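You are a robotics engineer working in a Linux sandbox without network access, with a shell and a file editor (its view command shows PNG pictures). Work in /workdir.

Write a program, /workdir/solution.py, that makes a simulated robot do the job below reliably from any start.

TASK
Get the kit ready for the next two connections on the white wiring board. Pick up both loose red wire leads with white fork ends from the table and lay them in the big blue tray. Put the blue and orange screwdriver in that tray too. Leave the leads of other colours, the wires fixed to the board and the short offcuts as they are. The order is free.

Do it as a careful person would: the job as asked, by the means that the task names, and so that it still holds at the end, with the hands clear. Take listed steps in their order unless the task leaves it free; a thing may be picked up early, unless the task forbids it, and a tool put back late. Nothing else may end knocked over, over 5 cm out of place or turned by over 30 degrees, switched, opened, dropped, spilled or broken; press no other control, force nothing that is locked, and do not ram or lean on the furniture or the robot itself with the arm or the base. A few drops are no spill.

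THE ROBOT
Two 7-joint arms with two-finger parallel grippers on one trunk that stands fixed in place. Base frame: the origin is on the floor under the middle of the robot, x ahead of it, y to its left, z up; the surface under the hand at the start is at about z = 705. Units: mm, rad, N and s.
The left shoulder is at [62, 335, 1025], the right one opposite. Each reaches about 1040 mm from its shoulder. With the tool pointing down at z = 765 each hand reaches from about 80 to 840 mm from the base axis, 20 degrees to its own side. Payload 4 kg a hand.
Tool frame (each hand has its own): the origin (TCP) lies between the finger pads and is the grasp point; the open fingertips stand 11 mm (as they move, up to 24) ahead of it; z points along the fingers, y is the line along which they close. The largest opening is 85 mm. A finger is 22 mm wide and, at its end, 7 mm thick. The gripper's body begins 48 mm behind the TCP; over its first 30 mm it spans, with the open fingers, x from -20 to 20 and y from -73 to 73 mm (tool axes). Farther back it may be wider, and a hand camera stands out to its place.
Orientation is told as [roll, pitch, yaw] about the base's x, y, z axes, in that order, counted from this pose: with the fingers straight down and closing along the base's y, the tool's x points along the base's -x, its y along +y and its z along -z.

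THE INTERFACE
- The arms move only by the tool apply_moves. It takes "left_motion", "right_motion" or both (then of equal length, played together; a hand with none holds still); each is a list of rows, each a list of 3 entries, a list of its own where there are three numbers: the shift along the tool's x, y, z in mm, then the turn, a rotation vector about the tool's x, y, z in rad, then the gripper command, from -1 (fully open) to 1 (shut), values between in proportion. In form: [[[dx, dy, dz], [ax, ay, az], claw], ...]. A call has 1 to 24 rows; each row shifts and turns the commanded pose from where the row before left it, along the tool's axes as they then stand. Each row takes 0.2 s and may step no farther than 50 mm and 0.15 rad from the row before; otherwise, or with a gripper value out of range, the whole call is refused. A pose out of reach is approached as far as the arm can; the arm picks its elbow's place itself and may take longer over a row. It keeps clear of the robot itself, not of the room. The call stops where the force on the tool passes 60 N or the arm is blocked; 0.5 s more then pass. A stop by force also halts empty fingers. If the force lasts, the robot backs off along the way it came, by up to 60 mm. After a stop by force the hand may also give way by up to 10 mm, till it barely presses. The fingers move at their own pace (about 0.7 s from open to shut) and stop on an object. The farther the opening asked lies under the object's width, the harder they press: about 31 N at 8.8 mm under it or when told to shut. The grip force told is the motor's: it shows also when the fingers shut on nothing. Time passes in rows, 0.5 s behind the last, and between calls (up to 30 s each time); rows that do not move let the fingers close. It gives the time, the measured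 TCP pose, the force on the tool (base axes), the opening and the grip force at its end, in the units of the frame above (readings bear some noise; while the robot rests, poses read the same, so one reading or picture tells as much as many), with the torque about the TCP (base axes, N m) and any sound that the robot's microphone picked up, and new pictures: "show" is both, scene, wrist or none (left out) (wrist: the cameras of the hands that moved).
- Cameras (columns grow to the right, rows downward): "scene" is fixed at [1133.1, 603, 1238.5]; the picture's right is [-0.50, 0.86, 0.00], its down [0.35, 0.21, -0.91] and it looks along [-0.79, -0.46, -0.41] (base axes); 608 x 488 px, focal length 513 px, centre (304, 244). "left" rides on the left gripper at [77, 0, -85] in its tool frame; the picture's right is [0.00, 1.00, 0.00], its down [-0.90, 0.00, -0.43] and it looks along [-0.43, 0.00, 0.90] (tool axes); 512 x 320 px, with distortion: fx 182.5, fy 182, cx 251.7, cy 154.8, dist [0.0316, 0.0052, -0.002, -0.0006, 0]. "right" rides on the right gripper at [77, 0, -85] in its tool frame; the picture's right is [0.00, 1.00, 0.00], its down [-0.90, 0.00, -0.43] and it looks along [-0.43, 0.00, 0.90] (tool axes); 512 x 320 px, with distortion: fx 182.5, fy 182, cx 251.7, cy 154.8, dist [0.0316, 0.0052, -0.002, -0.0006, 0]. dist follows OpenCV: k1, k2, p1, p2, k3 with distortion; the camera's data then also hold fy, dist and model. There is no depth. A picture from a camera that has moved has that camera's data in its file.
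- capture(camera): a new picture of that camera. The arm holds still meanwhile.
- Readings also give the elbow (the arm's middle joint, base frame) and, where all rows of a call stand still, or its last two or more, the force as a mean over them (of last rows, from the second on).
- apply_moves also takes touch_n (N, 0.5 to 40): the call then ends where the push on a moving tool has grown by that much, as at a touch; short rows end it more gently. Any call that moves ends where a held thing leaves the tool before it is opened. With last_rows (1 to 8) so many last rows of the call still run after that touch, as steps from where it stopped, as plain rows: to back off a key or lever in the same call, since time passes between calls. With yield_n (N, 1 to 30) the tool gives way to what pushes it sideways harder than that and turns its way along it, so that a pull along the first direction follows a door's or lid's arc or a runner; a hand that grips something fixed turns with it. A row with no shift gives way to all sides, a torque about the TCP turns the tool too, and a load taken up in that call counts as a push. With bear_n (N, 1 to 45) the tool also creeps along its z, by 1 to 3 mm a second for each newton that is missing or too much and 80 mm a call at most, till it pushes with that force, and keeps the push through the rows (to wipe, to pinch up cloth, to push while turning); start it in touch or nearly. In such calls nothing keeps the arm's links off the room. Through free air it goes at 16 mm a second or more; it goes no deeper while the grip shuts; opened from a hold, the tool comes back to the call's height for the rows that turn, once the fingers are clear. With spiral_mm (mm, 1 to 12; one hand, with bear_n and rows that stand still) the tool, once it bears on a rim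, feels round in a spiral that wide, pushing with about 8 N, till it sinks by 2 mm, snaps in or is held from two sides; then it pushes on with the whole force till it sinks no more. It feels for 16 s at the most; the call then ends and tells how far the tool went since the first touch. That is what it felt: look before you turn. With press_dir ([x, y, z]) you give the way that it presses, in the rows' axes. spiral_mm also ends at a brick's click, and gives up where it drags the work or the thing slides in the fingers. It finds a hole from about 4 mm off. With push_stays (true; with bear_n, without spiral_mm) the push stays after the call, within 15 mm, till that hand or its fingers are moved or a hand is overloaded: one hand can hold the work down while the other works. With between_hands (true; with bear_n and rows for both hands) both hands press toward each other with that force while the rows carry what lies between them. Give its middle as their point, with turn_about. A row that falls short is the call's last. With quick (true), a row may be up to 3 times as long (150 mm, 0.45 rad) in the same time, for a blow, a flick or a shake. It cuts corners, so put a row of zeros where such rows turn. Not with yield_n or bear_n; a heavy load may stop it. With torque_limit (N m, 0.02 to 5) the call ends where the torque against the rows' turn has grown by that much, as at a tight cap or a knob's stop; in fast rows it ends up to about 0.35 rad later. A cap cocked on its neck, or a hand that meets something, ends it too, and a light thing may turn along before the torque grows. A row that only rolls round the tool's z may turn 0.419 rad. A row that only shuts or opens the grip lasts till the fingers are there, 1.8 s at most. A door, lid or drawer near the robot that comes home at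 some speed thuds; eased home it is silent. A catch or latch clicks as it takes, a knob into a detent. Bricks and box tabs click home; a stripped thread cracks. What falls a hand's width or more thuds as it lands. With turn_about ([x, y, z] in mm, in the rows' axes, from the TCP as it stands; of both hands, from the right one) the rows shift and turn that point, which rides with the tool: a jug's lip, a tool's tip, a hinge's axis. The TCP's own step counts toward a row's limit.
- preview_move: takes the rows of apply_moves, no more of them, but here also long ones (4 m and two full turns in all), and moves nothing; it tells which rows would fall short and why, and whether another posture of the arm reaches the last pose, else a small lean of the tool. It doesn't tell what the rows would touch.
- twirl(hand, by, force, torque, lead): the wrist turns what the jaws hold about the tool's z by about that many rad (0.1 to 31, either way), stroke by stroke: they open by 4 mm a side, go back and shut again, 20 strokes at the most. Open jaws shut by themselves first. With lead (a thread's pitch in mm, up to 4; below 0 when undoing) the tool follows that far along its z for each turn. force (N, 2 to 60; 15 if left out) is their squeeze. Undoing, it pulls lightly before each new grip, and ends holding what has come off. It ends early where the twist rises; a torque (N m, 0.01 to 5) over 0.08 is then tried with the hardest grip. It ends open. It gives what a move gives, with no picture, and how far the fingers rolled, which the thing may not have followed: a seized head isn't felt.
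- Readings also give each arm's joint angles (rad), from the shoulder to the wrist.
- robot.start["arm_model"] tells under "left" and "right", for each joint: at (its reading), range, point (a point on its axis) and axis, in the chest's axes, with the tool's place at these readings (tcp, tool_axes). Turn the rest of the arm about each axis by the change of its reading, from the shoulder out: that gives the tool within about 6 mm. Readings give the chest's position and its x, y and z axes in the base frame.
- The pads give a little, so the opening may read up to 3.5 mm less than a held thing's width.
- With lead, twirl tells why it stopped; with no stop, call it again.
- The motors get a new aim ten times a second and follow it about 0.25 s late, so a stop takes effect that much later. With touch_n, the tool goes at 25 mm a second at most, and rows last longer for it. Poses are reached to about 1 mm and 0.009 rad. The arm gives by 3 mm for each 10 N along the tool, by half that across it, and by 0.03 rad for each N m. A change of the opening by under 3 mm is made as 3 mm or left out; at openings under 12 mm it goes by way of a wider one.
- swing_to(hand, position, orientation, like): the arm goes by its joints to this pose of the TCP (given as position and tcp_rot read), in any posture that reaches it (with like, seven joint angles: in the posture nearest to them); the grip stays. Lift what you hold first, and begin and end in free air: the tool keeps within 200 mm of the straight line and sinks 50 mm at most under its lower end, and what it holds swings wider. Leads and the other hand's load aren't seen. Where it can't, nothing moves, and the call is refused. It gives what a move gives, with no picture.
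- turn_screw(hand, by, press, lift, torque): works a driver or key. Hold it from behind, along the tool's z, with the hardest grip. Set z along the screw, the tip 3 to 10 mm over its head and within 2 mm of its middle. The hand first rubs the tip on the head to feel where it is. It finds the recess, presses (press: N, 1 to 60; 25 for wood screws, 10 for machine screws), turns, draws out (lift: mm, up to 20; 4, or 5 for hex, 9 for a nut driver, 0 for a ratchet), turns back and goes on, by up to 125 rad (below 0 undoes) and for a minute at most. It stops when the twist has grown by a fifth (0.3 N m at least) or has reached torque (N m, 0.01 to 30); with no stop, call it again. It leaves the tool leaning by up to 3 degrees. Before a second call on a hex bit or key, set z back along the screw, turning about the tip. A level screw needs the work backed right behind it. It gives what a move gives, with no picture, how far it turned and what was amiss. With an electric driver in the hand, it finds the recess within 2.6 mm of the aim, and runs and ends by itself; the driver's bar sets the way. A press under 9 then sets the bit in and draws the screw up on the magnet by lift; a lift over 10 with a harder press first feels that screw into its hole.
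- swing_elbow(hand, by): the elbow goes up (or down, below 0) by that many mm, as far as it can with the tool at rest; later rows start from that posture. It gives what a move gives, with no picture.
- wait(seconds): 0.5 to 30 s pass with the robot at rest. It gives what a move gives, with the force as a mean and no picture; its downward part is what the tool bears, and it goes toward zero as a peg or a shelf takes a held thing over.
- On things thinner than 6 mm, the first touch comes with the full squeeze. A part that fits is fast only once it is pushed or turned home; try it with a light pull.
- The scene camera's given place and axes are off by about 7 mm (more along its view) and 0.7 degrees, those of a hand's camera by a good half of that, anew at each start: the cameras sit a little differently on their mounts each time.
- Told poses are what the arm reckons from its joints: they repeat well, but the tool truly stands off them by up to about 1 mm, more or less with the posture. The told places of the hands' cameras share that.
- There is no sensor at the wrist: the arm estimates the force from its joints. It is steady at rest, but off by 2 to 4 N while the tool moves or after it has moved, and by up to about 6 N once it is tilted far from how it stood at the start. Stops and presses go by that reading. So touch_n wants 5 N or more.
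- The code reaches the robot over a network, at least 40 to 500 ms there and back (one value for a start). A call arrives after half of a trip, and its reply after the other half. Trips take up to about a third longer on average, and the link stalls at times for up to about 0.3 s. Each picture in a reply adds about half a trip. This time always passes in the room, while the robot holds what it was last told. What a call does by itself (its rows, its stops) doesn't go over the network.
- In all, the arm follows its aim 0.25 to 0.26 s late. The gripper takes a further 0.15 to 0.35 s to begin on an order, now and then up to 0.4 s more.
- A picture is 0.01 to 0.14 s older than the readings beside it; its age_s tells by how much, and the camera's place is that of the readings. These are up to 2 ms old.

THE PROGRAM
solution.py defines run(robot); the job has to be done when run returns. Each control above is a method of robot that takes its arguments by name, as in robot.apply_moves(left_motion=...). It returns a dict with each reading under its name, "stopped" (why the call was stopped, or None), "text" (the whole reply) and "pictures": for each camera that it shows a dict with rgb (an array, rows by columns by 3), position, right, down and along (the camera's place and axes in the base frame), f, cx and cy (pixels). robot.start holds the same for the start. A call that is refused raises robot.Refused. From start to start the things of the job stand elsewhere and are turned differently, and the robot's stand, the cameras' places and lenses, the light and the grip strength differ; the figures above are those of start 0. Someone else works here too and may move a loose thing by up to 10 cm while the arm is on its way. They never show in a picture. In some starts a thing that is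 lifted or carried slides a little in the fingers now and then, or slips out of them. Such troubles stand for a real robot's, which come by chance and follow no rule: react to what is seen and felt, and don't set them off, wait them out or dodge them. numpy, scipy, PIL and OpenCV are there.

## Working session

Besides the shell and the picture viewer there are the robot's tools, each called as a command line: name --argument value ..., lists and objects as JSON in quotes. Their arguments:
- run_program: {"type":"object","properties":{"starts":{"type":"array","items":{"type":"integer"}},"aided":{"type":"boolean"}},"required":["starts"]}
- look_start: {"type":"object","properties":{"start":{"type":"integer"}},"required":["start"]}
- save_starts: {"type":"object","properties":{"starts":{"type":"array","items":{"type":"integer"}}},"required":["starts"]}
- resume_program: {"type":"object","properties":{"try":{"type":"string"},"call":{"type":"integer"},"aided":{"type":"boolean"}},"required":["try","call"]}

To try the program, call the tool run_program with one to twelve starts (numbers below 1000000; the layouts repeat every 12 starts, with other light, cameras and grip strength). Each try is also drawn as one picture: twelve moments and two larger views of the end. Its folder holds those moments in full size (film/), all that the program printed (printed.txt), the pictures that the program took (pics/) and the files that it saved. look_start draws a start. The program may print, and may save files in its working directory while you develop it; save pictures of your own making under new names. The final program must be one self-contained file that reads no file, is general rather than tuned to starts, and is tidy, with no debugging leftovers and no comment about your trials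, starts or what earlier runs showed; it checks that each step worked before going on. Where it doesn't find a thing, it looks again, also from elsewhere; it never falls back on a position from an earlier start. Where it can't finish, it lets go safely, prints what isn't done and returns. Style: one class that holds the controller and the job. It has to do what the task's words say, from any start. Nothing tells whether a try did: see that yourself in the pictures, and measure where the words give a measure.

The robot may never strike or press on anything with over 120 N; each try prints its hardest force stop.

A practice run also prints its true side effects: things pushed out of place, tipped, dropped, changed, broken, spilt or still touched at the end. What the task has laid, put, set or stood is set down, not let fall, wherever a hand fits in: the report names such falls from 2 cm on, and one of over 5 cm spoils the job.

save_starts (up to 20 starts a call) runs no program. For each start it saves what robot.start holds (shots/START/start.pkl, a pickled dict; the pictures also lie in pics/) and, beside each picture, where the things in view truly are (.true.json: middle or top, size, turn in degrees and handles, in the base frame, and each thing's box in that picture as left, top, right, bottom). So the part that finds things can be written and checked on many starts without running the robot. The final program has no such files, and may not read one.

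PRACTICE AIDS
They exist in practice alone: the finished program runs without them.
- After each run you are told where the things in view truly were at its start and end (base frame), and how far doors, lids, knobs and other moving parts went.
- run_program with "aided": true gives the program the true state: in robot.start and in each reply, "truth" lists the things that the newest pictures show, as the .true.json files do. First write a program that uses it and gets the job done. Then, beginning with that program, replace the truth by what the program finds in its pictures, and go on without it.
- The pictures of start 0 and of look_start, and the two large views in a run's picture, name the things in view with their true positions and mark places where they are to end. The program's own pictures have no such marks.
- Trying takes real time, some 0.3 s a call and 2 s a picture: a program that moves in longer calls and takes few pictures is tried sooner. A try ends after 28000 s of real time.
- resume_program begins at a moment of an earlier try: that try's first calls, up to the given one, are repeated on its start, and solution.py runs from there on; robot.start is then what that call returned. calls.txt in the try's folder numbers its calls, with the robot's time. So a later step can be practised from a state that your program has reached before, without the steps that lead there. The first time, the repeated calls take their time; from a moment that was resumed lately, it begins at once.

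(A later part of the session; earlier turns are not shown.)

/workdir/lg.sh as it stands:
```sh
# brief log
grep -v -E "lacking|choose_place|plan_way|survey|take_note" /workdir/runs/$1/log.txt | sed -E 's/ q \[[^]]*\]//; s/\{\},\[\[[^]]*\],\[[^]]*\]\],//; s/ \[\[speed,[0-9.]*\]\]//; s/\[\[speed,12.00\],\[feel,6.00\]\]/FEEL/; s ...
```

run_program --starts '[31,101,102,103,104,105,106,107]'

```text
start 31: the program ran to its end; ended at 187 s after 84 calls; force stops 0; side effects: none; picture: runs/013_start31/film.png
truly, at the start (base frame, mm): fork lead middle [604.0, 51.0, 709.0], turned 15.0 degrees; lead tray middle [418.0, -15.0, 720.0], turned 73.0 degrees; cross-head screwdriver middle [609.0, -362.0, 719.0], turned -31.0 degrees; right brass pad middle [651.0, 366.0, 749.0], slid to 0.0 (shut 0.0, open 0.0); left brass pad middle [651.0, 410.0, 749.0], slid to 0.0 (shut 0.0, open 0.0); red wire length middle [588.0, -2.0, 711.0], turned to 0.0 degrees (shut 0.0, open 110.0); test button middle [691.0, 407.0, 752.0], slid to -0.0 (shut 0.0, open 3.0); red wire length middle [610.0, 26.0, 710.0], turned to 0.0 degrees (shut 0.0, open 110.0); red wire length middle [575.0, 54.0, 709.0], turned to 0.1 degrees (shut 0.0, open 110.0); tester relay base middle [685.0, 452.0, 760.0], slid to 0.0 (shut 0.0, open 0.0); board wire middle [783.0, -81.0, 770.0], turned 90.0 degrees; plug-in relay middle [785.0, -133.0, 767.0], turned 90.0 degrees; short clear terminal cover middle [771.0, -77.0, 750.0], turned 90.0 degrees; relay tester middle [685.0, 440.0, 726.0], turned 90.0 degrees; blue wire length middle [743.0, 185.0, 707.0], turned to 0.0 degrees (shut 0.0, open 110.0); yellow wire length middle [801.0, -112.0, 771.0], turned to -0.0 degrees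 (shut 0.0, open 110.0)
truly, at the end (base frame, mm): fork lead middle [396.0, 93.0, 710.0], turned 69.0 degrees; lead tray middle [418.0, -15.0, 720.0], turned 73.0 degrees; fork lead middle [380.0, -87.0, 710.0], turned 7.0 degrees; cross-head screwdriver middle [454.0, -31.0, 722.0], turned 73.0 degrees; tester dial middle [651.0, 504.0, 757.0], turned to 0.0 degrees (shut 0.0, open 80.0); tester relay base middle [685.0, 452.0, 760.0], slid to 0.0 (shut 0.0, open 0.0); left brass pad middle [651.0, 410.0, 749.0], slid to 0.0 (shut 0.0, open 0.0); nine volt battery middle [721.0, 502.0, 773.0], turned 90.0 degrees; spares tray middle [685.0, 650.0, 717.0], turned 90.0 degrees; right brass pad middle [651.0, 366.0, 749.0], slid to 0.0 (shut 0.0, open 0.0); relay tester middle [685.0, 440.0, 726.0], turned 90.0 degrees; test button middle [691.0, 407.0, 752.0], slid to -0.0 (shut 0.0, open 3.0); scrap tray middle [675.0, 795.0, 719.0], turned 90.0 degrees
truly, parts that move: right brass pad slides from 0 (shut) to 0 (open) mm: 0 at the start, 0 to 0 on the way, 0 at the end; left brass pad slides from 0 (shut) to 0 (open) mm: 0 at the start, 0 to 0 on the way, 0 at the end; red wire length turns from 0 (shut) to 110 (open) degrees: 0 at the start, 0 to 0 on the way, 0 at the end; test button slides from 0 (shut) to 3 (open) mm: -0 at the start, -0 to -0 on the way, -0 at the end; red wire length turns from 0 (shut) to 110 (open) degrees: 0 at the start, 0 to 0 on the way, 0 at the end; red wire length turns from 0 (shut) to 110 (open) degrees: 0.1 at the start, 0.1 to 0.1 on the way, 0.1 at the end; tester relay base slides from 0 (shut) to 0 (open) mm: 0 at the start, 0 to 0 on the way, 0 at the end; blue wire length turns from 0 (shut) to 110 (open) degrees: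 0 at the start, 0 to 0 on the way, 0 at the end
Both red leads and the screwdriver lie in the tray.

start 101: the program ran to its end; ended at 158 s after 80 calls; force stops 0; side effects: none; picture: runs/013_start101/film.png
truly, at the start (base frame, mm): fork lead middle [662.0, 246.0, 709.0], turned -86.0 degrees; lead tray middle [523.0, 46.0, 720.0], turned -97.0 degrees; fork lead middle [390.0, 476.0, 708.0], turned 66.0 degrees; cross-head screwdriver middle [420.0, -301.0, 719.0], turned -162.0 degrees; right brass pad middle [601.0, 416.0, 749.0], slid to 0.0 (shut 0.0, open 0.0); left brass pad middle [601.0, 460.0, 749.0], slid to 0.0 (shut 0.0, open 0.0); tester relay base middle [635.0, 502.0, 760.0], slid to 0.0 (shut 0.0, open 0.0); test button middle [641.0, 457.0, 752.0], slid to -0.0 (shut 0.0, open 3.0); tester dial middle [601.0, 554.0, 757.0], turned to 0.0 degrees (shut 0.0, open 80.0); plug-in relay middle [735.0, -83.0, 767.0], turned 90.0 degrees; nine volt battery middle [671.0, 552.0, 773.0], turned 90.0 degrees; board wire middle [733.0, -31.0, 770.0], turned 90.0 degrees; relay tester middle [635.0, 490.0, 726.0], turned 90.0 degrees; yellow wire length middle [751.0, -63.0, 771.0], turned to -0.0 degrees (shut 0.0, open 110.0); blue wire length middle [752.0, -121.0, 767.0], turned to -0.0 degrees (shut 0.0, open 110.0); short clear terminal cover middle [721.0, -28.0, 750.0], turned 90.0 degrees
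truly, at the end (base frame, mm): fork lead middle [567.0, -55.0, 711.0], turned -94.0 degrees; lead tray middle [524.0, 45.0, 720.0], turned -97.0 degrees; fork lead middle [593.0, 111.0, 710.0], turned 46.0 degrees; cross-head screwdriver middle [480.0, 37.0, 722.0], turned -97.0 degrees; left brass pad middle [601.0, 460.0, 749.0], slid to 0.0 (shut 0.0, open 0.0); tester relay base middle [635.0, 502.0, 760.0], slid to 0.0 (shut 0.0, open 0.0); nine volt battery middle [671.0, 552.0, 773.0], turned 90.0 degrees; right brass pad middle [601.0, 416.0, 749.0], slid to 0.0 (shut 0.0, open 0.0); battery holder middle [671.0, 552.0, 753.0], slid to 0.0 (shut 0.0, open 0.0); test button middle [641.0, 457.0, 752.0], slid to -0.0 (shut 0.0, open 3.0); relay tester middle [635.0, 490.0, 726.0], turned 90.0 degrees; spares tray middle [635.0, 700.0, 717.0], turned 90.0 degrees; nine volt battery middle [606.0, 757.0, 715.0], turned 94.0 degrees; scrap tray middle [625.0, 845.0, 719.0], turned 90.0 degrees
truly, parts that move: right brass pad slides from 0 (shut) to 0 (open) mm: 0 at the start, 0 to 0 on the way, 0 at the end; left brass pad slides from 0 (shut) to 0 (open) mm: 0 at the start, 0 to 0 on the way, 0 at the end; tester relay base slides from 0 (shut) to 0 (open) mm: 0 at the start, 0 to 0 on the way, 0 at the end; test button slides from 0 (shut) to 3 (open) mm: -0 at the start, -0 to -0 on the way, -0 at the end; tester dial turns from 0 (shut) to 80 (open) degrees: 0 at the start, 0 to 0 on the way, 0 at the end; yellow wire length turns from 0 (shut) to 110 (open) degrees: -0 at the start, -0 to -0 on the way, 0 at the end; blue wire length turns from 0 (shut) to 110 (open) degrees: -0 at the start, -0 to -0 on the way, 0 at the end; black wire length turns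 from 0 (shut) to 110 (open) degrees: -0 at the start, -0 to -0 on the way, 0 at the end
Both red leads and the screwdriver lie in the tray.

start 102: the program ran to its end; ended at 195 s after 82 calls; force stops 0; side effects: none; picture: runs/013_start102/film.png
truly, at the start (base frame, mm): fork lead middle [728.0, 237.0, 709.0], turned -144.0 degrees; lead tray middle [508.0, 22.0, 720.0], turned -110.0 degrees; fork lead middle [595.0, 314.0, 708.0], turned 61.0 degrees; cross-head screwdriver middle [468.0, -326.0, 719.0], turned -12.0 degrees; red wire length middle [538.0, 332.0, 710.0], turned to 0.0 degrees (shut 0.0, open 110.0); red wire length middle [569.0, 341.0, 708.0], turned to -0.0 degrees (shut 0.0, open 110.0); red wire length middle [598.0, 282.0, 707.0], turned to 0.0 degrees (shut 0.0, open 110.0); right brass pad middle [701.0, 366.0, 749.0], slid to 0.0 (shut 0.0, open 0.0); left brass pad middle [701.0, 410.0, 749.0], slid to 0.0 (shut 0.0, open 0.0); test button middle [741.0, 407.0, 752.0], slid to -0.0 (shut 0.0, open 3.0); tester relay base middle [735.0, 452.0, 760.0], slid to 0.0 (shut 0.0, open 0.0); red wire length middle [714.0, 258.0, 710.0], turned to 0.0 degrees (shut 0.0, open 110.0); red wire length middle [724.0, 291.0, 711.0], turned to 0.0 degrees (shut 0.0, open 110.0); tester dial middle [701.0, 504.0, 757.0], turned to 0.0 degrees (shut 0.0, open 80.0); relay tester middle [735.0, 440.0, 726.0], turned 90.0 degrees; long clear terminal cover middle [817.0, -256.0, 750.0], turned 90.0 degrees
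truly, at the end (base frame, mm): fork lead middle [482.0, 88.0, 711.0], turned 164.0 degrees; lead tray middle [508.0, 22.0, 720.0], turned -110.0 degrees; fork lead middle [467.0, -45.0, 710.0], turned 4.0 degrees; cross-head screwdriver middle [544.0, 3.0, 721.0], turned 70.0 degrees; left brass pad middle [701.0, 410.0, 749.0], slid to 0.0 (shut 0.0, open 0.0); tester relay base middle [735.0, 452.0, 760.0], slid to 0.0 (shut 0.0, open 0.0); nine volt battery middle [706.0, 707.0, 715.0], turned 94.0 degrees; nine volt battery middle [771.0, 502.0, 773.0], turned 90.0 degrees; spares tray middle [735.0, 650.0, 717.0], turned 90.0 degrees; right brass pad middle [701.0, 366.0, 749.0], slid to 0.0 (shut 0.0, open 0.0)
truly, parts that move: red wire length turns from 0 (shut) to 110 (open) degrees: 0 at the start, 0 to 0 on the way, 0 at the end; red wire length turns from 0 (shut) to 110 (open) degrees: -0 at the start, -0 to -0 on the way, -0 at the end; red wire length turns from 0 (shut) to 110 (open) degrees: 0 at the start, 0 to 0 on the way, 0 at the end; right brass pad slides from 0 (shut) to 0 (open) mm: 0 at the start, 0 to 0 on the way, 0 at the end; left brass pad slides from 0 (shut) to 0 (open) mm: 0 at the start, 0 to 0 on the way, 0 at the end; test button slides from 0 (shut) to 3 (open) mm: -0 at the start, -0 to -0 on the way, -0 at the end; tester relay base slides from 0 (shut) to 0 (open) mm: 0 at the start, 0 to 0 on the way, 0 at the end; red wire length turns from 0 (shut) to 110 (open) degrees: 0 at the start, 0 to 0 on the way, -0 at the end
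Both red leads and the screwdriver lie in the tray.

start 103: the program ran to its end; ended at 180 s after 83 calls; force stops 0; side effects: none; picture: runs/013_start103/film.png
truly, at the start (base frame, mm): fork lead middle [604.0, 51.0, 709.0], turned 15.0 degrees; lead tray middle [418.0, -15.0, 720.0], turned 73.0 degrees; cross-head screwdriver middle [609.0, -362.0, 719.0], turned -31.0 degrees; red wire length middle [588.0, -2.0, 711.0], turned to 0.0 degrees (shut 0.0, open 110.0); right brass pad middle [651.0, 366.0, 749.0], slid to 0.0 (shut 0.0, open 0.0); left brass pad middle [651.0, 410.0, 749.0], slid to 0.0 (shut 0.0, open 0.0); red wire length middle [610.0, 26.0, 710.0], turned to 0.0 degrees (shut 0.0, open 110.0); plug-in relay middle [785.0, -133.0, 767.0], turned 90.0 degrees; red wire length middle [575.0, 54.0, 709.0], turned to 0.1 degrees (shut 0.0, open 110.0); test button middle [691.0, 407.0, 752.0], slid to -0.0 (shut 0.0, open 3.0); tester relay base middle [685.0, 452.0, 760.0], slid to 0.0 (shut 0.0, open 0.0); yellow wire length middle [801.0, -112.0, 771.0], turned to -0.0 degrees (shut 0.0, open 110.0); blue wire length middle [802.0, -171.0, 767.0], turned to -0.0 degrees (shut 0.0, open 110.0); long clear terminal cover middle [767.0, -255.0, 750.0], turned 90.0 degrees; yellow wire length middle [795.0, -54.0, 767.0], turned to 0.0 degrees (shut 0.0, open 110.0); sixth rear relay base middle [785.0, -133.0, 739.0], slid to 0.0 (shut 0.0, open 0.0)
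truly, at the end (base frame, mm): fork lead middle [398.0, 93.0, 711.0], turned 66.0 degrees; lead tray middle [418.0, -15.0, 720.0], turned 73.0 degrees; fork lead middle [368.0, -42.0, 710.0], turned 157.0 degrees; cross-head screwdriver middle [456.0, -30.0, 721.0], turned 73.0 degrees; tester dial middle [651.0, 504.0, 757.0], turned to 0.0 degrees (shut 0.0, open 80.0); plug-in relay middle [646.0, 600.0, 718.0], turned 98.0 degrees; tester relay base middle [685.0, 452.0, 760.0], slid to 0.0 (shut 0.0, open 0.0); left brass pad middle [651.0, 410.0, 749.0], slid to 0.0 (shut 0.0, open 0.0); plug-in relay middle [683.0, 602.0, 718.0], turned 99.0 degrees; nine volt battery middle [656.0, 707.0, 715.0], turned 94.0 degrees; nine volt battery middle [721.0, 502.0, 773.0], turned 90.0 degrees; spares tray middle [685.0, 650.0, 717.0], turned 90.0 degrees; battery holder middle [721.0, 502.0, 753.0], slid to 0.0 (shut 0.0, open 0.0); right brass pad middle [651.0, 366.0, 749.0], slid to 0.0 (shut 0.0, open 0.0); relay tester middle [685.0, 440.0, 726.0], turned 90.0 degrees; test button middle [691.0, 407.0, 752.0], slid to -0.0 (shut 0.0, open 3.0)
truly, parts that move: red wire length turns from 0 (shut) to 110 (open) degrees: 0 at the start, -0.4 to 0 on the way, -0.4 at the end; right brass pad slides from 0 (shut) to 0 (open) mm: 0 at the start, 0 to 0 on the way, 0 at the end; left brass pad slides from 0 (shut) to 0 (open) mm: 0 at the start, 0 to 0 on the way, 0 at the end; red wire length turns from 0 (shut) to 110 (open) degrees: 0 at the start, 0 to 0 on the way, 0 at the end; red wire length turns from 0 (shut) to 110 (open) degrees: 0.1 at the start, 0.1 to 0.1 on the way, 0.1 at the end; test button slides from 0 (shut) to 3 (open) mm: -0 at the start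, -0 to -0 on the way, -0 at the end; tester relay base slides from 0 (shut) to 0 (open) mm: 0 at the start, 0 to 0 on the way, 0 at the end; yellow wire length turns from 0 (shut) to 110 (open) degrees: -0 at the start, -0 to -0 on the way, -0 at the end
Both red leads and the screwdriver lie in the tray.

start 104: the program ran to its end; ended at 180 s after 85 calls; force stops 0; side effects: none; picture: runs/013_start104/film.png
truly, at the start (base frame, mm): fork lead middle [712.0, 127.0, 709.0], turned 122.0 degrees; lead tray middle [485.0, -41.0, 720.0], turned 163.0 degrees; fork lead middle [535.0, 492.0, 708.0], turned 16.0 degrees; cross-head screwdriver middle [418.0, -402.0, 719.0], turned 167.0 degrees; long clear terminal cover middle [767.0, -205.0, 750.0], turned 90.0 degrees; plug-in relay middle [785.0, -83.0, 767.0], turned 90.0 degrees; plug-in relay middle [785.0, -271.0, 767.0], turned 90.0 degrees; board wire middle [806.0, -159.0, 766.0], turned 90.0 degrees; blue wire length middle [802.0, -121.0, 767.0], turned to -0.0 degrees (shut 0.0, open 110.0); fourth rear relay base middle [785.0, -139.0, 738.0], slid to -0.0 (shut 0.0, open 0.0); board wire middle [783.0, -31.0, 770.0], turned 90.0 degrees; black wire length middle [805.0, -116.0, 761.0], turned to -0.0 degrees (shut 0.0, open 110.0); fifth rear relay base middle [785.0, -109.0, 738.0], slid to -0.0 (shut 0.0, open 0.0); yellow wire length middle [801.0, -62.0, 771.0], turned to -0.0 degrees (shut 0.0, open 110.0); board wire middle [809.0, -215.0, 757.0], turned 90.0 degrees; plug-in relay middle [785.0, -318.0, 767.0], turned 90.0 degrees
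truly, at the end (base frame, mm): fork lead middle [548.0, -48.0, 711.0], turned 157.0 degrees; lead tray middle [485.0, -41.0, 720.0], turned 163.0 degrees; fork lead middle [418.0, -3.0, 710.0], turned -83.0 degrees; cross-head screwdriver middle [480.0, -83.0, 722.0], turned 163.0 degrees; tester dial middle [651.0, 554.0, 757.0], turned to 0.0 degrees (shut 0.0, open 80.0); left brass pad middle [651.0, 460.0, 749.0], slid to 0.0 (shut 0.0, open 0.0); tester relay base middle [685.0, 502.0, 760.0], slid to 0.0 (shut 0.0, open 0.0); nine volt battery middle [721.0, 552.0, 773.0], turned 90.0 degrees; right brass pad middle [651.0, 416.0, 749.0], slid to 0.0 (shut 0.0, open 0.0); test button middle [691.0, 457.0, 752.0], slid to -0.0 (shut 0.0, open 3.0); relay tester middle [685.0, 490.0, 726.0], turned 90.0 degrees; nine volt battery middle [656.0, 757.0, 715.0], turned 94.0 degrees; spares tray middle [685.0, 700.0, 717.0], turned 90.0 degrees
truly, parts that move: blue wire length turns from 0 (shut) to 110 (open) degrees: -0 at the start, -0 to -0 on the way, 0 at the end; fourth rear relay base slides from 0 (shut) to 0 (open) mm: -0 at the start, -0 to -0 on the way, -0 at the end; black wire length turns from 0 (shut) to 110 (open) degrees: -0 at the start, -0 to -0 on the way, 0 at the end; fifth rear relay base slides from 0 (shut) to 0 (open) mm: -0 at the start, -0 to -0 on the way, -0 at the end; yellow wire length turns from 0 (shut) to 110 (open) degrees: -0 at the start, -0 to -0 on the way, 0 at the end; red wire length turns from 0 (shut) to 110 (open) degrees: 0 at the start, 0 to 0 on the way, 0 at the end; red wire length turns from 0 (shut) to 110 (open) degrees: 0 at the start, 0 to 0 on the way, 0 at the end; red wire length turns from 0 (shut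) to 110 (open) degrees: -0 at the start, -0 to 0.2 on the way, 0.2 at the end
Both red leads and the screwdriver lie in the tray.

start 105: the program ran to its end; ended at 192 s after 82 calls; force stops 0; side effects: none; picture: runs/013_start105/film.png
truly, at the start (base frame, mm): fork lead middle [581.0, 127.0, 709.0], turned -5.0 degrees; lead tray middle [426.0, 70.0, 720.0], turned 104.0 degrees; fork lead middle [414.0, 519.0, 708.0], turned -160.0 degrees; cross-head screwdriver middle [398.0, -198.0, 719.0], turned -69.0 degrees; tester dial middle [651.0, 504.0, 757.0], turned to 0.0 degrees (shut 0.0, open 80.0); tester relay base middle [685.0, 452.0, 760.0], slid to 0.0 (shut 0.0, open 0.0); left brass pad middle [651.0, 410.0, 749.0], slid to 0.0 (shut 0.0, open 0.0); red wire length middle [445.0, 468.0, 710.0], turned to 0.0 degrees (shut 0.0, open 110.0); nine volt battery middle [721.0, 502.0, 773.0], turned 90.0 degrees; red wire length middle [433.0, 545.0, 707.0], turned to 0.0 degrees (shut 0.0, open 110.0); red wire length middle [416.0, 482.0, 708.0], turned to -0.0 degrees (shut 0.0, open 110.0); right brass pad middle [651.0, 366.0, 749.0], slid to 0.0 (shut 0.0, open 0.0); test button middle [691.0, 407.0, 752.0], slid to -0.0 (shut 0.0, open 3.0); battery holder middle [721.0, 502.0, 753.0], slid to 0.0 (shut 0.0, open 0.0); relay tester middle [685.0, 440.0, 726.0], turned 90.0 degrees; plug-in relay middle [646.0, 600.0, 718.0], turned 98.0 degrees
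truly, at the end (base frame, mm): fork lead middle [457.0, 180.0, 709.0], turned 11.0 degrees; lead tray middle [426.0, 70.0, 720.0], turned 104.0 degrees; fork lead middle [493.0, -4.0, 710.0], turned 27.0 degrees; cross-head screwdriver middle [388.0, 46.0, 721.0], turned -76.0 degrees; tester dial middle [651.0, 504.0, 757.0], turned to 0.0 degrees (shut 0.0, open 80.0); tester relay base middle [685.0, 452.0, 760.0], slid to 0.0 (shut 0.0, open 0.0); left brass pad middle [651.0, 410.0, 749.0], slid to 0.0 (shut 0.0, open 0.0); nine volt battery middle [656.0, 707.0, 715.0], turned 94.0 degrees; nine volt battery middle [721.0, 502.0, 773.0], turned 90.0 degrees; spares tray middle [685.0, 650.0, 717.0], turned 90.0 degrees; battery holder middle [721.0, 502.0, 753.0], slid to 0.0 (shut 0.0, open 0.0); right brass pad middle [651.0, 366.0, 749.0], slid to 0.0 (shut 0.0, open 0.0); relay tester middle [685.0, 440.0, 726.0], turned 90.0 degrees; test button middle [691.0, 407.0, 752.0], slid to -0.0 (shut 0.0, open 3.0); scorched relay middle [727.0, 677.0, 718.0], turned 98.0 degrees; scrap tray middle [675.0, 795.0, 719.0], turned 90.0 degrees
truly, parts that move: tester dial turns from 0 (shut) to 80 (open) degrees: 0 at the start, 0 to 0 on the way, 0 at the end; tester relay base slides from 0 (shut) to 0 (open) mm: 0 at the start, 0 to 0 on the way, 0 at the end; left brass pad slides from 0 (shut) to 0 (open) mm: 0 at the start, 0 to 0 on the way, 0 at the end; red wire length turns from 0 (shut) to 110 (open) degrees: 0 at the start, 0 to 0 on the way, 0 at the end; red wire length turns from 0 (shut) to 110 (open) degrees: 0 at the start, 0 to 0 on the way, 0 at the end; red wire length turns from 0 (shut) to 110 (open) degrees: -0 at the start, -0 to -0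 on the way, -0 at the end; right brass pad slides from 0 (shut) to 0 (open) mm: 0 at the start, 0 to 0 on the way, 0 at the end; test button slides from 0 (shut) to 3 (open) mm: -0 at the start, -0 to -0 on the way, -0 at the end
Both red leads and the screwdriver lie in the tray.

start 106: the program ran to its end; ended at 199 s after 82 calls; force stops 0; side effects: none; picture: runs/013_start106/film.png
truly, at the start (base frame, mm): fork lead middle [642.0, 74.0, 709.0], turned 57.0 degrees; lead tray middle [394.0, -94.0, 720.0], turned 91.0 degrees; fork lead middle [409.0, 285.0, 708.0], turned -19.0 degrees; cross-head screwdriver middle [393.0, -352.0, 719.0], turned -160.0 degrees; right brass pad middle [601.0, 366.0, 749.0], slid to 0.0 (shut 0.0, open 0.0); red wire length middle [430.0, 315.0, 708.0], turned to -0.0 degrees (shut 0.0, open 110.0); red wire length middle [377.0, 276.0, 707.0], turned to 0.0 degrees (shut 0.0, open 110.0); red wire length middle [618.0, 57.0, 709.0], turned to 0.1 degrees (shut 0.0, open 110.0); red wire length middle [416.0, 344.0, 710.0], turned to 0.0 degrees (shut 0.0, open 110.0); blue wire length middle [693.0, 184.0, 707.0], turned to 0.0 degrees (shut 0.0, open 110.0); left brass pad middle [601.0, 410.0, 749.0], slid to 0.0 (shut 0.0, open 0.0); red wire length middle [663.0, 59.0, 710.0], turned to 0.0 degrees (shut 0.0, open 110.0); test button middle [641.0, 407.0, 752.0], slid to -0.0 (shut 0.0, open 3.0); black wire length middle [704.0, 122.0, 707.0], turned to 0.0 degrees (shut 0.0, open 110.0); blue wire length middle [718.0, 160.0, 707.0], turned to 0.0 degrees (shut 0.0, open 110.0); red wire length middle [665.0, 25.0, 711.0], turned to 0.0 degrees (shut 0.0, open 110.0)
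truly, at the end (base frame, mm): fork lead middle [340.0, 0.0, 711.0], turned 85.0 degrees; lead tray middle [394.0, -94.0, 720.0], turned 91.0 degrees; fork lead middle [345.0, -156.0, 710.0], turned -155.0 degrees; cross-head screwdriver middle [435.0, -108.0, 722.0], turned -89.0 degrees; tester dial middle [601.0, 504.0, 757.0], turned to 0.0 degrees (shut 0.0, open 80.0); tester relay base middle [635.0, 452.0, 760.0], slid to 0.0 (shut 0.0, open 0.0); nine volt battery middle [671.0, 502.0, 773.0], turned 90.0 degrees; left brass pad middle [601.0, 410.0, 749.0], slid to 0.0 (shut 0.0, open 0.0); nine volt battery middle [606.0, 707.0, 715.0], turned 94.0 degrees; spares tray middle [635.0, 650.0, 717.0], turned 90.0 degrees; relay tester middle [635.0, 440.0, 726.0], turned 90.0 degrees; test button middle [641.0, 407.0, 752.0], slid to -0.0 (shut 0.0, open 3.0); right brass pad middle [601.0, 366.0, 749.0], slid to 0.0 (shut 0.0, open 0.0); scrap tray middle [625.0, 795.0, 719.0], turned 90.0 degrees
truly, parts that move: right brass pad slides from 0 (shut) to 0 (open) mm: 0 at the start, 0 to 0 on the way, 0 at the end; red wire length turns from 0 (shut) to 110 (open) degrees: -0 at the start, -0.6 to -0 on the way, -0.6 at the end; red wire length turns from 0 (shut) to 110 (open) degrees: 0 at the start, 0 to 0 on the way, 0 at the end; red wire length turns from 0 (shut) to 110 (open) degrees: 0.1 at the start, 0.1 to 0.2 on the way, 0.2 at the end; red wire length turns from 0 (shut) to 110 (open) degrees: 0 at the start, 0 to 0 on the way, 0 at the end; blue wire length turns from 0 (shut) to 110 (open) degrees: 0 at the start, 0 to 0 on the way, 0 at the end; left brass pad slides from 0 (shut) to 0 (open) mm: 0 at the start, 0 to 0 on the way, 0 at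 the end; red wire length turns from 0 (shut) to 110 (open) degrees: 0 at the start, 0 to 0 on the way, 0 at the end
Both red leads and the screwdriver lie in the tray.

start 107: the program ran to its end; ended at 183 s after 83 calls; force stops 0; side effects: none; picture: runs/013_start107/film.png
truly, at the start (base frame, mm): fork lead middle [750.0, 94.0, 709.0], turned -123.0 degrees; lead tray middle [529.0, -77.0, 720.0], turned 155.0 degrees; fork lead middle [318.0, 214.0, 710.0], turned -49.0 degrees; cross-head screwdriver middle [375.0, -382.0, 719.0], turned 105.0 degrees; long clear terminal cover middle [767.0, -305.0, 750.0], turned 90.0 degrees; right brass pad middle [651.0, 316.0, 749.0], slid to 0.0 (shut 0.0, open 0.0); plug-in relay middle [785.0, -371.0, 767.0], turned 90.0 degrees; plug-in relay middle [785.0, -183.0, 767.0], turned 90.0 degrees; board wire middle [806.0, -259.0, 766.0], turned 90.0 degrees; blue wire length middle [803.0, -221.0, 767.0], turned to -0.0 degrees (shut 0.0, open 110.0); fourth rear relay base middle [785.0, -239.0, 738.0], slid to -0.0 (shut 0.0, open 0.0); board wire middle [809.0, -315.0, 757.0], turned 90.0 degrees; red wire length middle [352.0, 229.0, 709.0], turned to -0.0 degrees (shut 0.0, open 110.0); black wire length middle [805.0, -216.0, 761.0], turned to -0.0 degrees (shut 0.0, open 110.0); left brass pad middle [651.0, 360.0, 749.0], slid to 0.0 (shut 0.0, open 0.0); plug-in relay middle [785.0, -418.0, 767.0], turned 90.0 degrees
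truly, at the end (base frame, mm): fork lead middle [619.0, -107.0, 711.0], turned -122.0 degrees; lead tray middle [530.0, -78.0, 720.0], turned 155.0 degrees; fork lead middle [467.0, -31.0, 710.0], turned -92.0 degrees; cross-head screwdriver middle [499.0, -107.0, 722.0], turned 154.0 degrees; nine volt battery middle [656.0, 657.0, 715.0], turned 94.0 degrees; spares tray middle [685.0, 600.0, 717.0], turned 90.0 degrees; nine volt battery middle [721.0, 452.0, 773.0], turned 90.0 degrees; tester relay base middle [685.0, 402.0, 760.0], slid to 0.0 (shut 0.0, open 0.0); scrap tray middle [675.0, 745.0, 719.0], turned 90.0 degrees; relay tester middle [685.0, 390.0, 726.0], turned 90.0 degrees
truly, parts that move: right brass pad slides from 0 (shut) to 0 (open) mm: 0 at the start, 0 to 0 on the way, 0 at the end; blue wire length turns from 0 (shut) to 110 (open) degrees: -0 at the start, -0 to 0.5 on the way, 0.5 at the end; fourth rear relay base slides from 0 (shut) to 0 (open) mm: -0 at the start, -0 to -0 on the way, -0 at the end; red wire length turns from 0 (shut) to 110 (open) degrees: -0 at the start, -0 to -0 on the way, -0 at the end; black wire length turns from 0 (shut) to 110 (open) degrees: -0 at the start, -0 to -0 on the way, 0 at the end; left brass pad slides from 0 (shut) to 0 (open) mm: 0 at the start, 0 to 0 on the way, 0 at the end; tester dial turns from 0 (shut) to 80 (open) degrees: 0 at the start, 0 to 0 on the way, 0 at the end; fifth rear relay base slides from 0 (shut) to 0 (open) mm: -0 at the start, -0 to -0 on the way, -0 at the end
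Both red leads and the screwdriver lie in the tray.
```

```bash
cd /workdir && python3 - <<'EOF'
import cv2,glob,numpy as np
fs=sorted(glob.glob('runs/008_start31/film/*')); a=None
for f in fs:
    im=cv2.imread(f); 
    if im is None: continue
    h,w=im.shape[:2]; r=im[int(.58*h):int(.78*h),int(.78*w):].min(axis=2)>150
    print(f.split('/')[-1],im.shape[:2],r.sum(),np.argwhere(r).mean(axis=0).round(1))
EOF
bash lg.sh 008_start31 215 450 130 | grep -E "move \[left" | awk -F'tip' '{print substr($1,1,7) $2}' | tr -d '\n' | sed 's/ w [0-9.]*//g; s/\.[0-9]//g' | cut -c1-2000
```

```text
00_0s.png (400, 640) 1021 [32.8 27.7]
01_29s.png (400, 640) 992 [32.9 26.4]
02_54s.png (400, 640) 1036 [33.4 25.9]
03_92s.png (400, 640) 976 [33.  25.8]
04_119s.png (400, 640) 1025 [33.3 25.8]
05_150s.png (400, 640) 986 [32.7 26.5]
06_185s.png (400, 640) 1041 [33.4 25.8]
07_227s.png (400, 640) 1042 [33.4 25.9]
08_258s.png (400, 640) 1060 [33. 28.]
09_333s.png (400, 640) 1063 [33. 28.]
10_388s.png (400, 640) 1146 [40.2 27.1]
11_445s.png (400, 640) 1145 [40.2 27.1]
 226  [299, 545, 810]  228  [635, 131, 903]  233  [316, 495, 799]  238  [300, 549, 799]  241  [300, 548, 750]  243  [301, 549, 723]  251  [351, -49, 750]  257  [351, -49, 811]  259  [385, -56, 923]  261  [301, 551, 810]  278  [304, 550, 811]  280  [636, 131, 904]  286  [321, 502, 799]  290  [303, 548, 800]  293  [303, 549, 749]  295  [303, 548, 723]  303  [350, -50, 751]  309  [350, -49, 812]  311  [385, -56, 924]  313  [303, 548, 810]  330  [303, 549, 810]  332  [638, 130, 903]  337  [378, 131, 904]  340  [377, 471, 903]  344  [322, 498, 798]  347  [303, 548, 800]  350  [303, 548, 750]  352  [304, 548, 723]  360  [663, 458, 750]  365  [664, 458, 810]  368  [737, 379, 924]  369  [303, 549, 810]  386  [304, 549, 811]  388  [638, 131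, 904]  393  [377, 131, 904]  396  [324, 499, 799]  400  [305, 549, 800]  403  [304, 548, 750]  405  [305, 548, 724]  413  [353, -50, 751]  419  [353, -50, 811]  422  [387, -58, 925]  423  [352, -50, 740]  436  [353, -51, 810]  437  [367, -14, 843]  440  [400, 580, 974] 
```

```bash
cd /workdir && ls && wc -l src/* && cat build.sh && cat src/a_head.py src/b_cam.py
```

```text
build.sh
dbg.py
dev.py
dev0.py
ed.py
exp1.py
leadviews.py
lg.sh
mont.py
pics
runs
shots
show.py
solution.py
src
start0
t1.py
t2.py
t3.py
t4.py
t5.py
t6.py
t7.py
t8.py
v
  101 src/a_head.py
  156 src/b_cam.py
  270 src/c_find.py
  100 src/c_plan.py
  483 src/d_ctl.py
 1110 total
cd /workdir && cat src/[a-d]_*.py "$@" > solution.py && python3 -c "import solution" && wc -l solution.py
"""Lay the two loose red fork leads and the screwdriver in the blue tray.

Each hand first looks over its half of the table and calibrates its camera on
the grain of the table top. Things are found in top views made from the hand
pictures. Each is looked at again just before it is gripped, carried low, set
down by touch on a free place in the tray and then checked there.

Units are mm, rad and N, in the base frame unless told otherwise.
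"""
from contextlib import suppress
from itertools import combinations, product
from types import SimpleNamespace

import cv2
import numpy as np
from scipy import ndimage, sparse
from scipy.optimize import least_squares
from scipy.sparse.csgraph import dijkstra
from scipy.spatial import cKDTree
from scipy.spatial.transform import Rotation

# The robot.
SIDE = {"left": 1, "right": -1}
OTHER = {"left": "right", "right": "left"}
DOWN = np.diag([-1.0, 1.0, -1.0])   # tool axes with the fingers straight down
FULL_OPENING = 85.0
FINGER_WIDTH = 22.0
FINGER_THICKNESS = 7.0
WRIST_TO_TCP = 310.0
REACH = (285.0, 712.0)              # shoulder to wrist, with the elbow off its stops
CAMERA_PLACE = np.array([77.0, 0.0, -85.0])
TOUCH_FORCE = 6.0

# The things.
NOMINAL_TABLE = 705.0
WORK_AREA = ((180.0, -700.0), (950.0, 850.0))
TRAY_SIZE = np.array([280.0, 190.0])
TRAY_HEIGHT = 30.0
TRAY_SWELL = 2.0                    # by how much its outline looks wider than it is
WIRE_HEIGHT = 3.0                   # of a lying lead's centre line
WIRE_LENGTH = 84.0                  # of a lead's red part
HANDLE_RADIUS = 14.5
HANDLE_LENGTH = 105.0
DRIVER_LENGTH = 175.0

# The job. Heights are those of the fingertips over the table.
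KIT = {"screwdriver": 1, "lead": 2}
TRIES_PER_THING = 5
SURE, DOUBTFUL = 0.65, 0.28          # scores of a sighting
HOVER_HEIGHT = 42.0                 # for the last look before a grip
CARRY_HEIGHT = 45.0                 # just clears the tray's rim
CLEAR_HEIGHT = 105.0                # clears all that stands on the table
# Poses for looking over one half of the table: x, outward y, height, twist, tilt.
SURVEY_POSES = ((490, 280, 200, 1.6, 0.0), (430, 370, 280, 0.3, 0.0),
                (580, 230, 260, 0.0, 0.3), (500, 280, 170, -1.6, 0.0))
SPARE_POSES = ((500, 60, 200, -1.5, 0.1), (520, 40, 240, 0.0, 0.3), (480, 60, 180, 1.5, 0.0))
SEARCH_PLACES = ((660, 180), (400, 180), (400, 520), (660, 520),
                 (400, -130), (640, -130), (600, -420), (400, -420))


# ---------------------------------------------------------------- geometry

def unit(angle):
    return np.array([np.cos(angle), np.sin(angle)])


def heading(vector):
    return float(np.arctan2(vector[1], vector[0]))


def turn(angle):
    """Matrix whose columns are the plane's axes turned by this angle."""
    return np.column_stack([unit(angle), unit(angle + np.pi / 2)])


def at_height(xy, z):
    xy = np.asarray(xy, float)[..., :2]
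    return np.concatenate([xy, np.full(xy.shape[:-1] + (1,), float(z))], axis=-1)


def nearest_angle(angle, wanted, period):
    """The angle, changed by whole periods to lie nearest to the wanted one."""
    return wanted + (angle - wanted + period / 2) % period - period / 2


def box_distance(local, half):
    """Distance of points from a box about the origin; below 0 inside it."""
    over = np.abs(local) - half
    return np.linalg.norm(np.maximum(over, 0), axis=-1) + np.minimum(over.max(axis=-1), 0)


def tool_axes(yaw, lean):
    """Axes of a tool that points down, is turned by yaw and then leant."""
    return (Rotation.from_rotvec(lean) * Rotation.from_euler("z", yaw)).as_matrix() @ DOWN


def tip_reach(opening):
    """How far the fingertips stand ahead of the TCP; they swing on an arc."""
    return float(np.sqrt(57.0 ** 2 - (opening / 2 - 6.0) ** 2) - 33.0)


# ----------------------------------------------------------------- cameras

def white_balanced(picture):
    """The picture without its colour cast, judged by the dark greys of table and gripper."""
    rgb = picture["rgb"].astype(np.float32)
    colours = cv2.GaussianBlur(rgb, (0, 0), 2)[::3, ::3].reshape(-1, 3)
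    low, high = colours.min(axis=1), colours.max(axis=1)
    greys = colours[(low > 12) & (high < 110) & (high < 1.7 * low)]
    cast = np.median(greys / greys[:, 1:2], axis=0) if len(greys) > 200 else 1.0
    rgb /= cast ** (1 - (rgb / 255) ** 3)   # what is burnt out stays white
    return {**picture, "rgb": np.clip(rgb + 0.5, 0, 255).astype(np.uint8)}


def make_view(picture, mount=None):
    """A picture with its camera, corrected by a shift and a turn on its mount."""
    mount = np.zeros(6) if mount is None else mount
    axes = np.column_stack([picture["right"], picture["down"], picture["along"]])
    return SimpleNamespace(
        rgb=picture["rgb"],
        origin=np.asarray(picture["position"], float) + axes @ mount[:3],
        axes=axes @ Rotation.from_rotvec(mount[3:]).as_matrix(),
        focal=np.array([picture["f"], picture.get("fy", picture["f"])]),
        centre=np.array([picture["cx"], picture["cy"]]),
        dist=np.asarray(picture.get("dist", np.zeros(5)), float),
        free=np.ones(picture["rgb"].shape[:2], np.uint8))


def hand_view(shot, mount):
    """The view of a hand's camera, with the gripper and its load masked out of it."""
    view = make_view(shot.picture, mount)
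    half, tip = shot.opening / 2, tip_reach(shot.opening)
    pad = list(product((-13, 13), (half - 2, half + 10), (tip - 42, tip + 2)))
    links = (list(product((-17, 17), (half - 2, half + 34), (tip - 39,)))
             + list(product((-22, 22), (0, 80), (-62,))))
    load = list(product((-60, 130), (-7, 7), (tip - 12,)))
    for corners, side in product((pad, links, load) if shot.holding else (pad, links), (1, -1)):
        points = shot.position + (np.array(corners) * [1, side, 1]) @ shot.axes.T
        outline = cv2.convexHull(project(view, points).round().astype(np.int32))
        cv2.fillConvexPoly(view.free, outline, 0)
    view.free[int(0.85 * len(view.free)):] = 0
    return view


def project(view, points):
    """Pixels at which these points show."""
    local = (points - view.origin) @ view.axes
    depth = np.maximum(local[..., 2], 1e-3)
    x, y = (np.clip(local[..., i] / depth, -4, 4) for i in (0, 1))
    k1, k2, p1, p2, k3 = view.dist
    r2 = x * x + y * y
    gain = 1 + r2 * (k1 + r2 * (k2 + r2 * k3))
    u = x * gain + 2 * p1 * x * y + p2 * (r2 + 2 * x * x)
    v = y * gain + 2 * p2 * x * y + p1 * (r2 + 2 * y * y)
    return np.stack([u, v], axis=-1) * view.focal + view.centre


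def on_plane(view, pixels, z):
    """Where the rays through these pixels meet the level z."""
    scaled = (np.asarray(pixels, float).reshape(-1, 1, 2) - view.centre) / view.focal
    rays = at_height(cv2.undistortPoints(scaled, np.eye(3), view.dist)[:, 0], 1) @ view.axes.T
    scale = (z - view.origin[2]) / np.minimum(rays[:, 2], -1e-3)
    return view.origin[:2] + rays[:, :2] * scale[:, None]


def top_view(view, area, z, step):
    """The picture laid on the level z: rows run along x, columns along y."""
    low, high = np.asarray(area, float)
    xy = np.stack(np.meshgrid(np.arange(low[0], high[0], step),
                              np.arange(low[1], high[1], step), indexing="ij"), axis=-1)
    pixels = project(view, at_height(xy, z)).astype(np.float32)
    steep = np.linalg.norm(xy - view.origin[:2], axis=-1) < 4 * (view.origin[2] - z)
    return SimpleNamespace(
        rgb=cv2.remap(view.rgb, pixels, None, cv2.INTER_CUBIC, borderMode=cv2.BORDER_REPLICATE),
        seen=steep & (cv2.remap(view.free, pixels, None, cv2.INTER_NEAREST) > 0),
        xy=xy, corner=low, step=step)


def around(xy, radius):
    return np.asarray(xy)[:2] - radius, np.asarray(xy)[:2] + radius


def sample(top, image, xy, outside=0.0):
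    """Values of an image that has the grid of this top view, at these places."""
    index = np.moveaxis((np.asarray(xy) - top.corner) / top.step, -1, 0)
    return ndimage.map_coordinates(np.asarray(image, np.float32), index, order=1, cval=outside)


def grain(view, area, z):
    """Top view with the table's mottling, rid of its seams and its sheen."""
    top = top_view(view, area, z, 1.5)
    grey = cv2.medianBlur(top.rgb.max(axis=2), 7)
    bare = top.seen & (grey < 2.5 * np.percentile(grey[top.seen], 30))
    top.bare = ndimage.binary_erosion(bare, iterations=3)
    level, weight = np.log(grey.astype(np.float32) + 8), top.bare.astype(np.float32)
    fine, coarse = (cv2.GaussianBlur(level * weight, (0, 0), sigma)
                    / (cv2.GaussianBlur(weight, (0, 0), sigma) + 1e-4) for sigma in (1.2, 9))
    top.grain = np.clip(fine - coarse, -0.25, 0.25) * weight
    return top


def match_grain(first, second, search, half=18):
    """Pairs of places at which two top views show the same patch of table."""
    pairs, edge = [], half + search
    for row, col in product(*(range(edge, size - edge, half) for size in first.bare.shape)):
        patch = np.s_[row - half:row + half + 1, col - half:col + half + 1]
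        if min(first.bare[patch].mean(), second.bare[patch].mean()) < 0.93:
            continue
        score = cv2.matchTemplate(
            second.grain[row - edge:row + edge + 1, col - edge:col + edge + 1],
            first.grain[patch], cv2.TM_CCOEFF_NORMED)
        i, j = np.unravel_index(score.argmax(), score.shape)
        if score[i, j] < 0.7 or min(i, j) == 0 or max(i, j) == 2 * search:
            continue
        fine = [(after - before) / (2 * (2 * peak - before - after) + 1e-9)
                for before, peak, after in (score[i - 1:i + 2, j], score[i, j - 1:j + 2])]
        place = first.xy[row, col]
        pairs.append((place, place + (np.array([i, j]) - search + fine) * first.step))
    return np.array(pairs)


def calibrate(shots):
    """The camera mount and table height that make these pictures of the table agree.

    Returns them with the number of patches that bear them out.
    """
    expected = np.r_[np.zeros(6), NOMINAL_TABLE]
    spread = np.array([4, 4, 4, 0.008, 0.008, 0.008, 5])
    area = around(np.mean([shot.position for shot in shots], axis=0), 380)
    state, support = expected, 0

    def gaps(state, matches):
        views = [make_view(shot.picture, state[:6]) for shot in shots]
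        return np.concatenate([on_plane(views[i], a, state[6]) - on_plane(views[j], b, state[6])
                               for i, j, a, b in matches])

    def misfit(state, matches):
        return np.r_[gaps(state, matches).ravel(), 2 * (state - expected) / spread]

    for search, tolerance in ((22, 3.0), (5, 1.0)):
        views = [hand_view(shot, state[:6]) for shot in shots]
        tops = [grain(view, area, state[6]) for view in views]
        matches = []
        for i, j in combinations(range(len(shots)), 2):
            pairs = match_grain(tops[i], tops[j], search)
            if len(pairs):
                pairs = at_height(pairs, state[6])
                matches.append((i, j, project(views[i], pairs[:, 0]), project(views[j], pairs[:, 1])))
        if not matches:
            break
        for loss in ("soft_l1", "cauchy"):
            state = least_squares(misfit, state, args=(matches,), loss=loss,
                                  f_scale=tolerance, x_scale=spread).x
        support = int((np.linalg.norm(gaps(state, matches), axis=1) < 2).sum())
    return state[:6], float(state[6]), support
```

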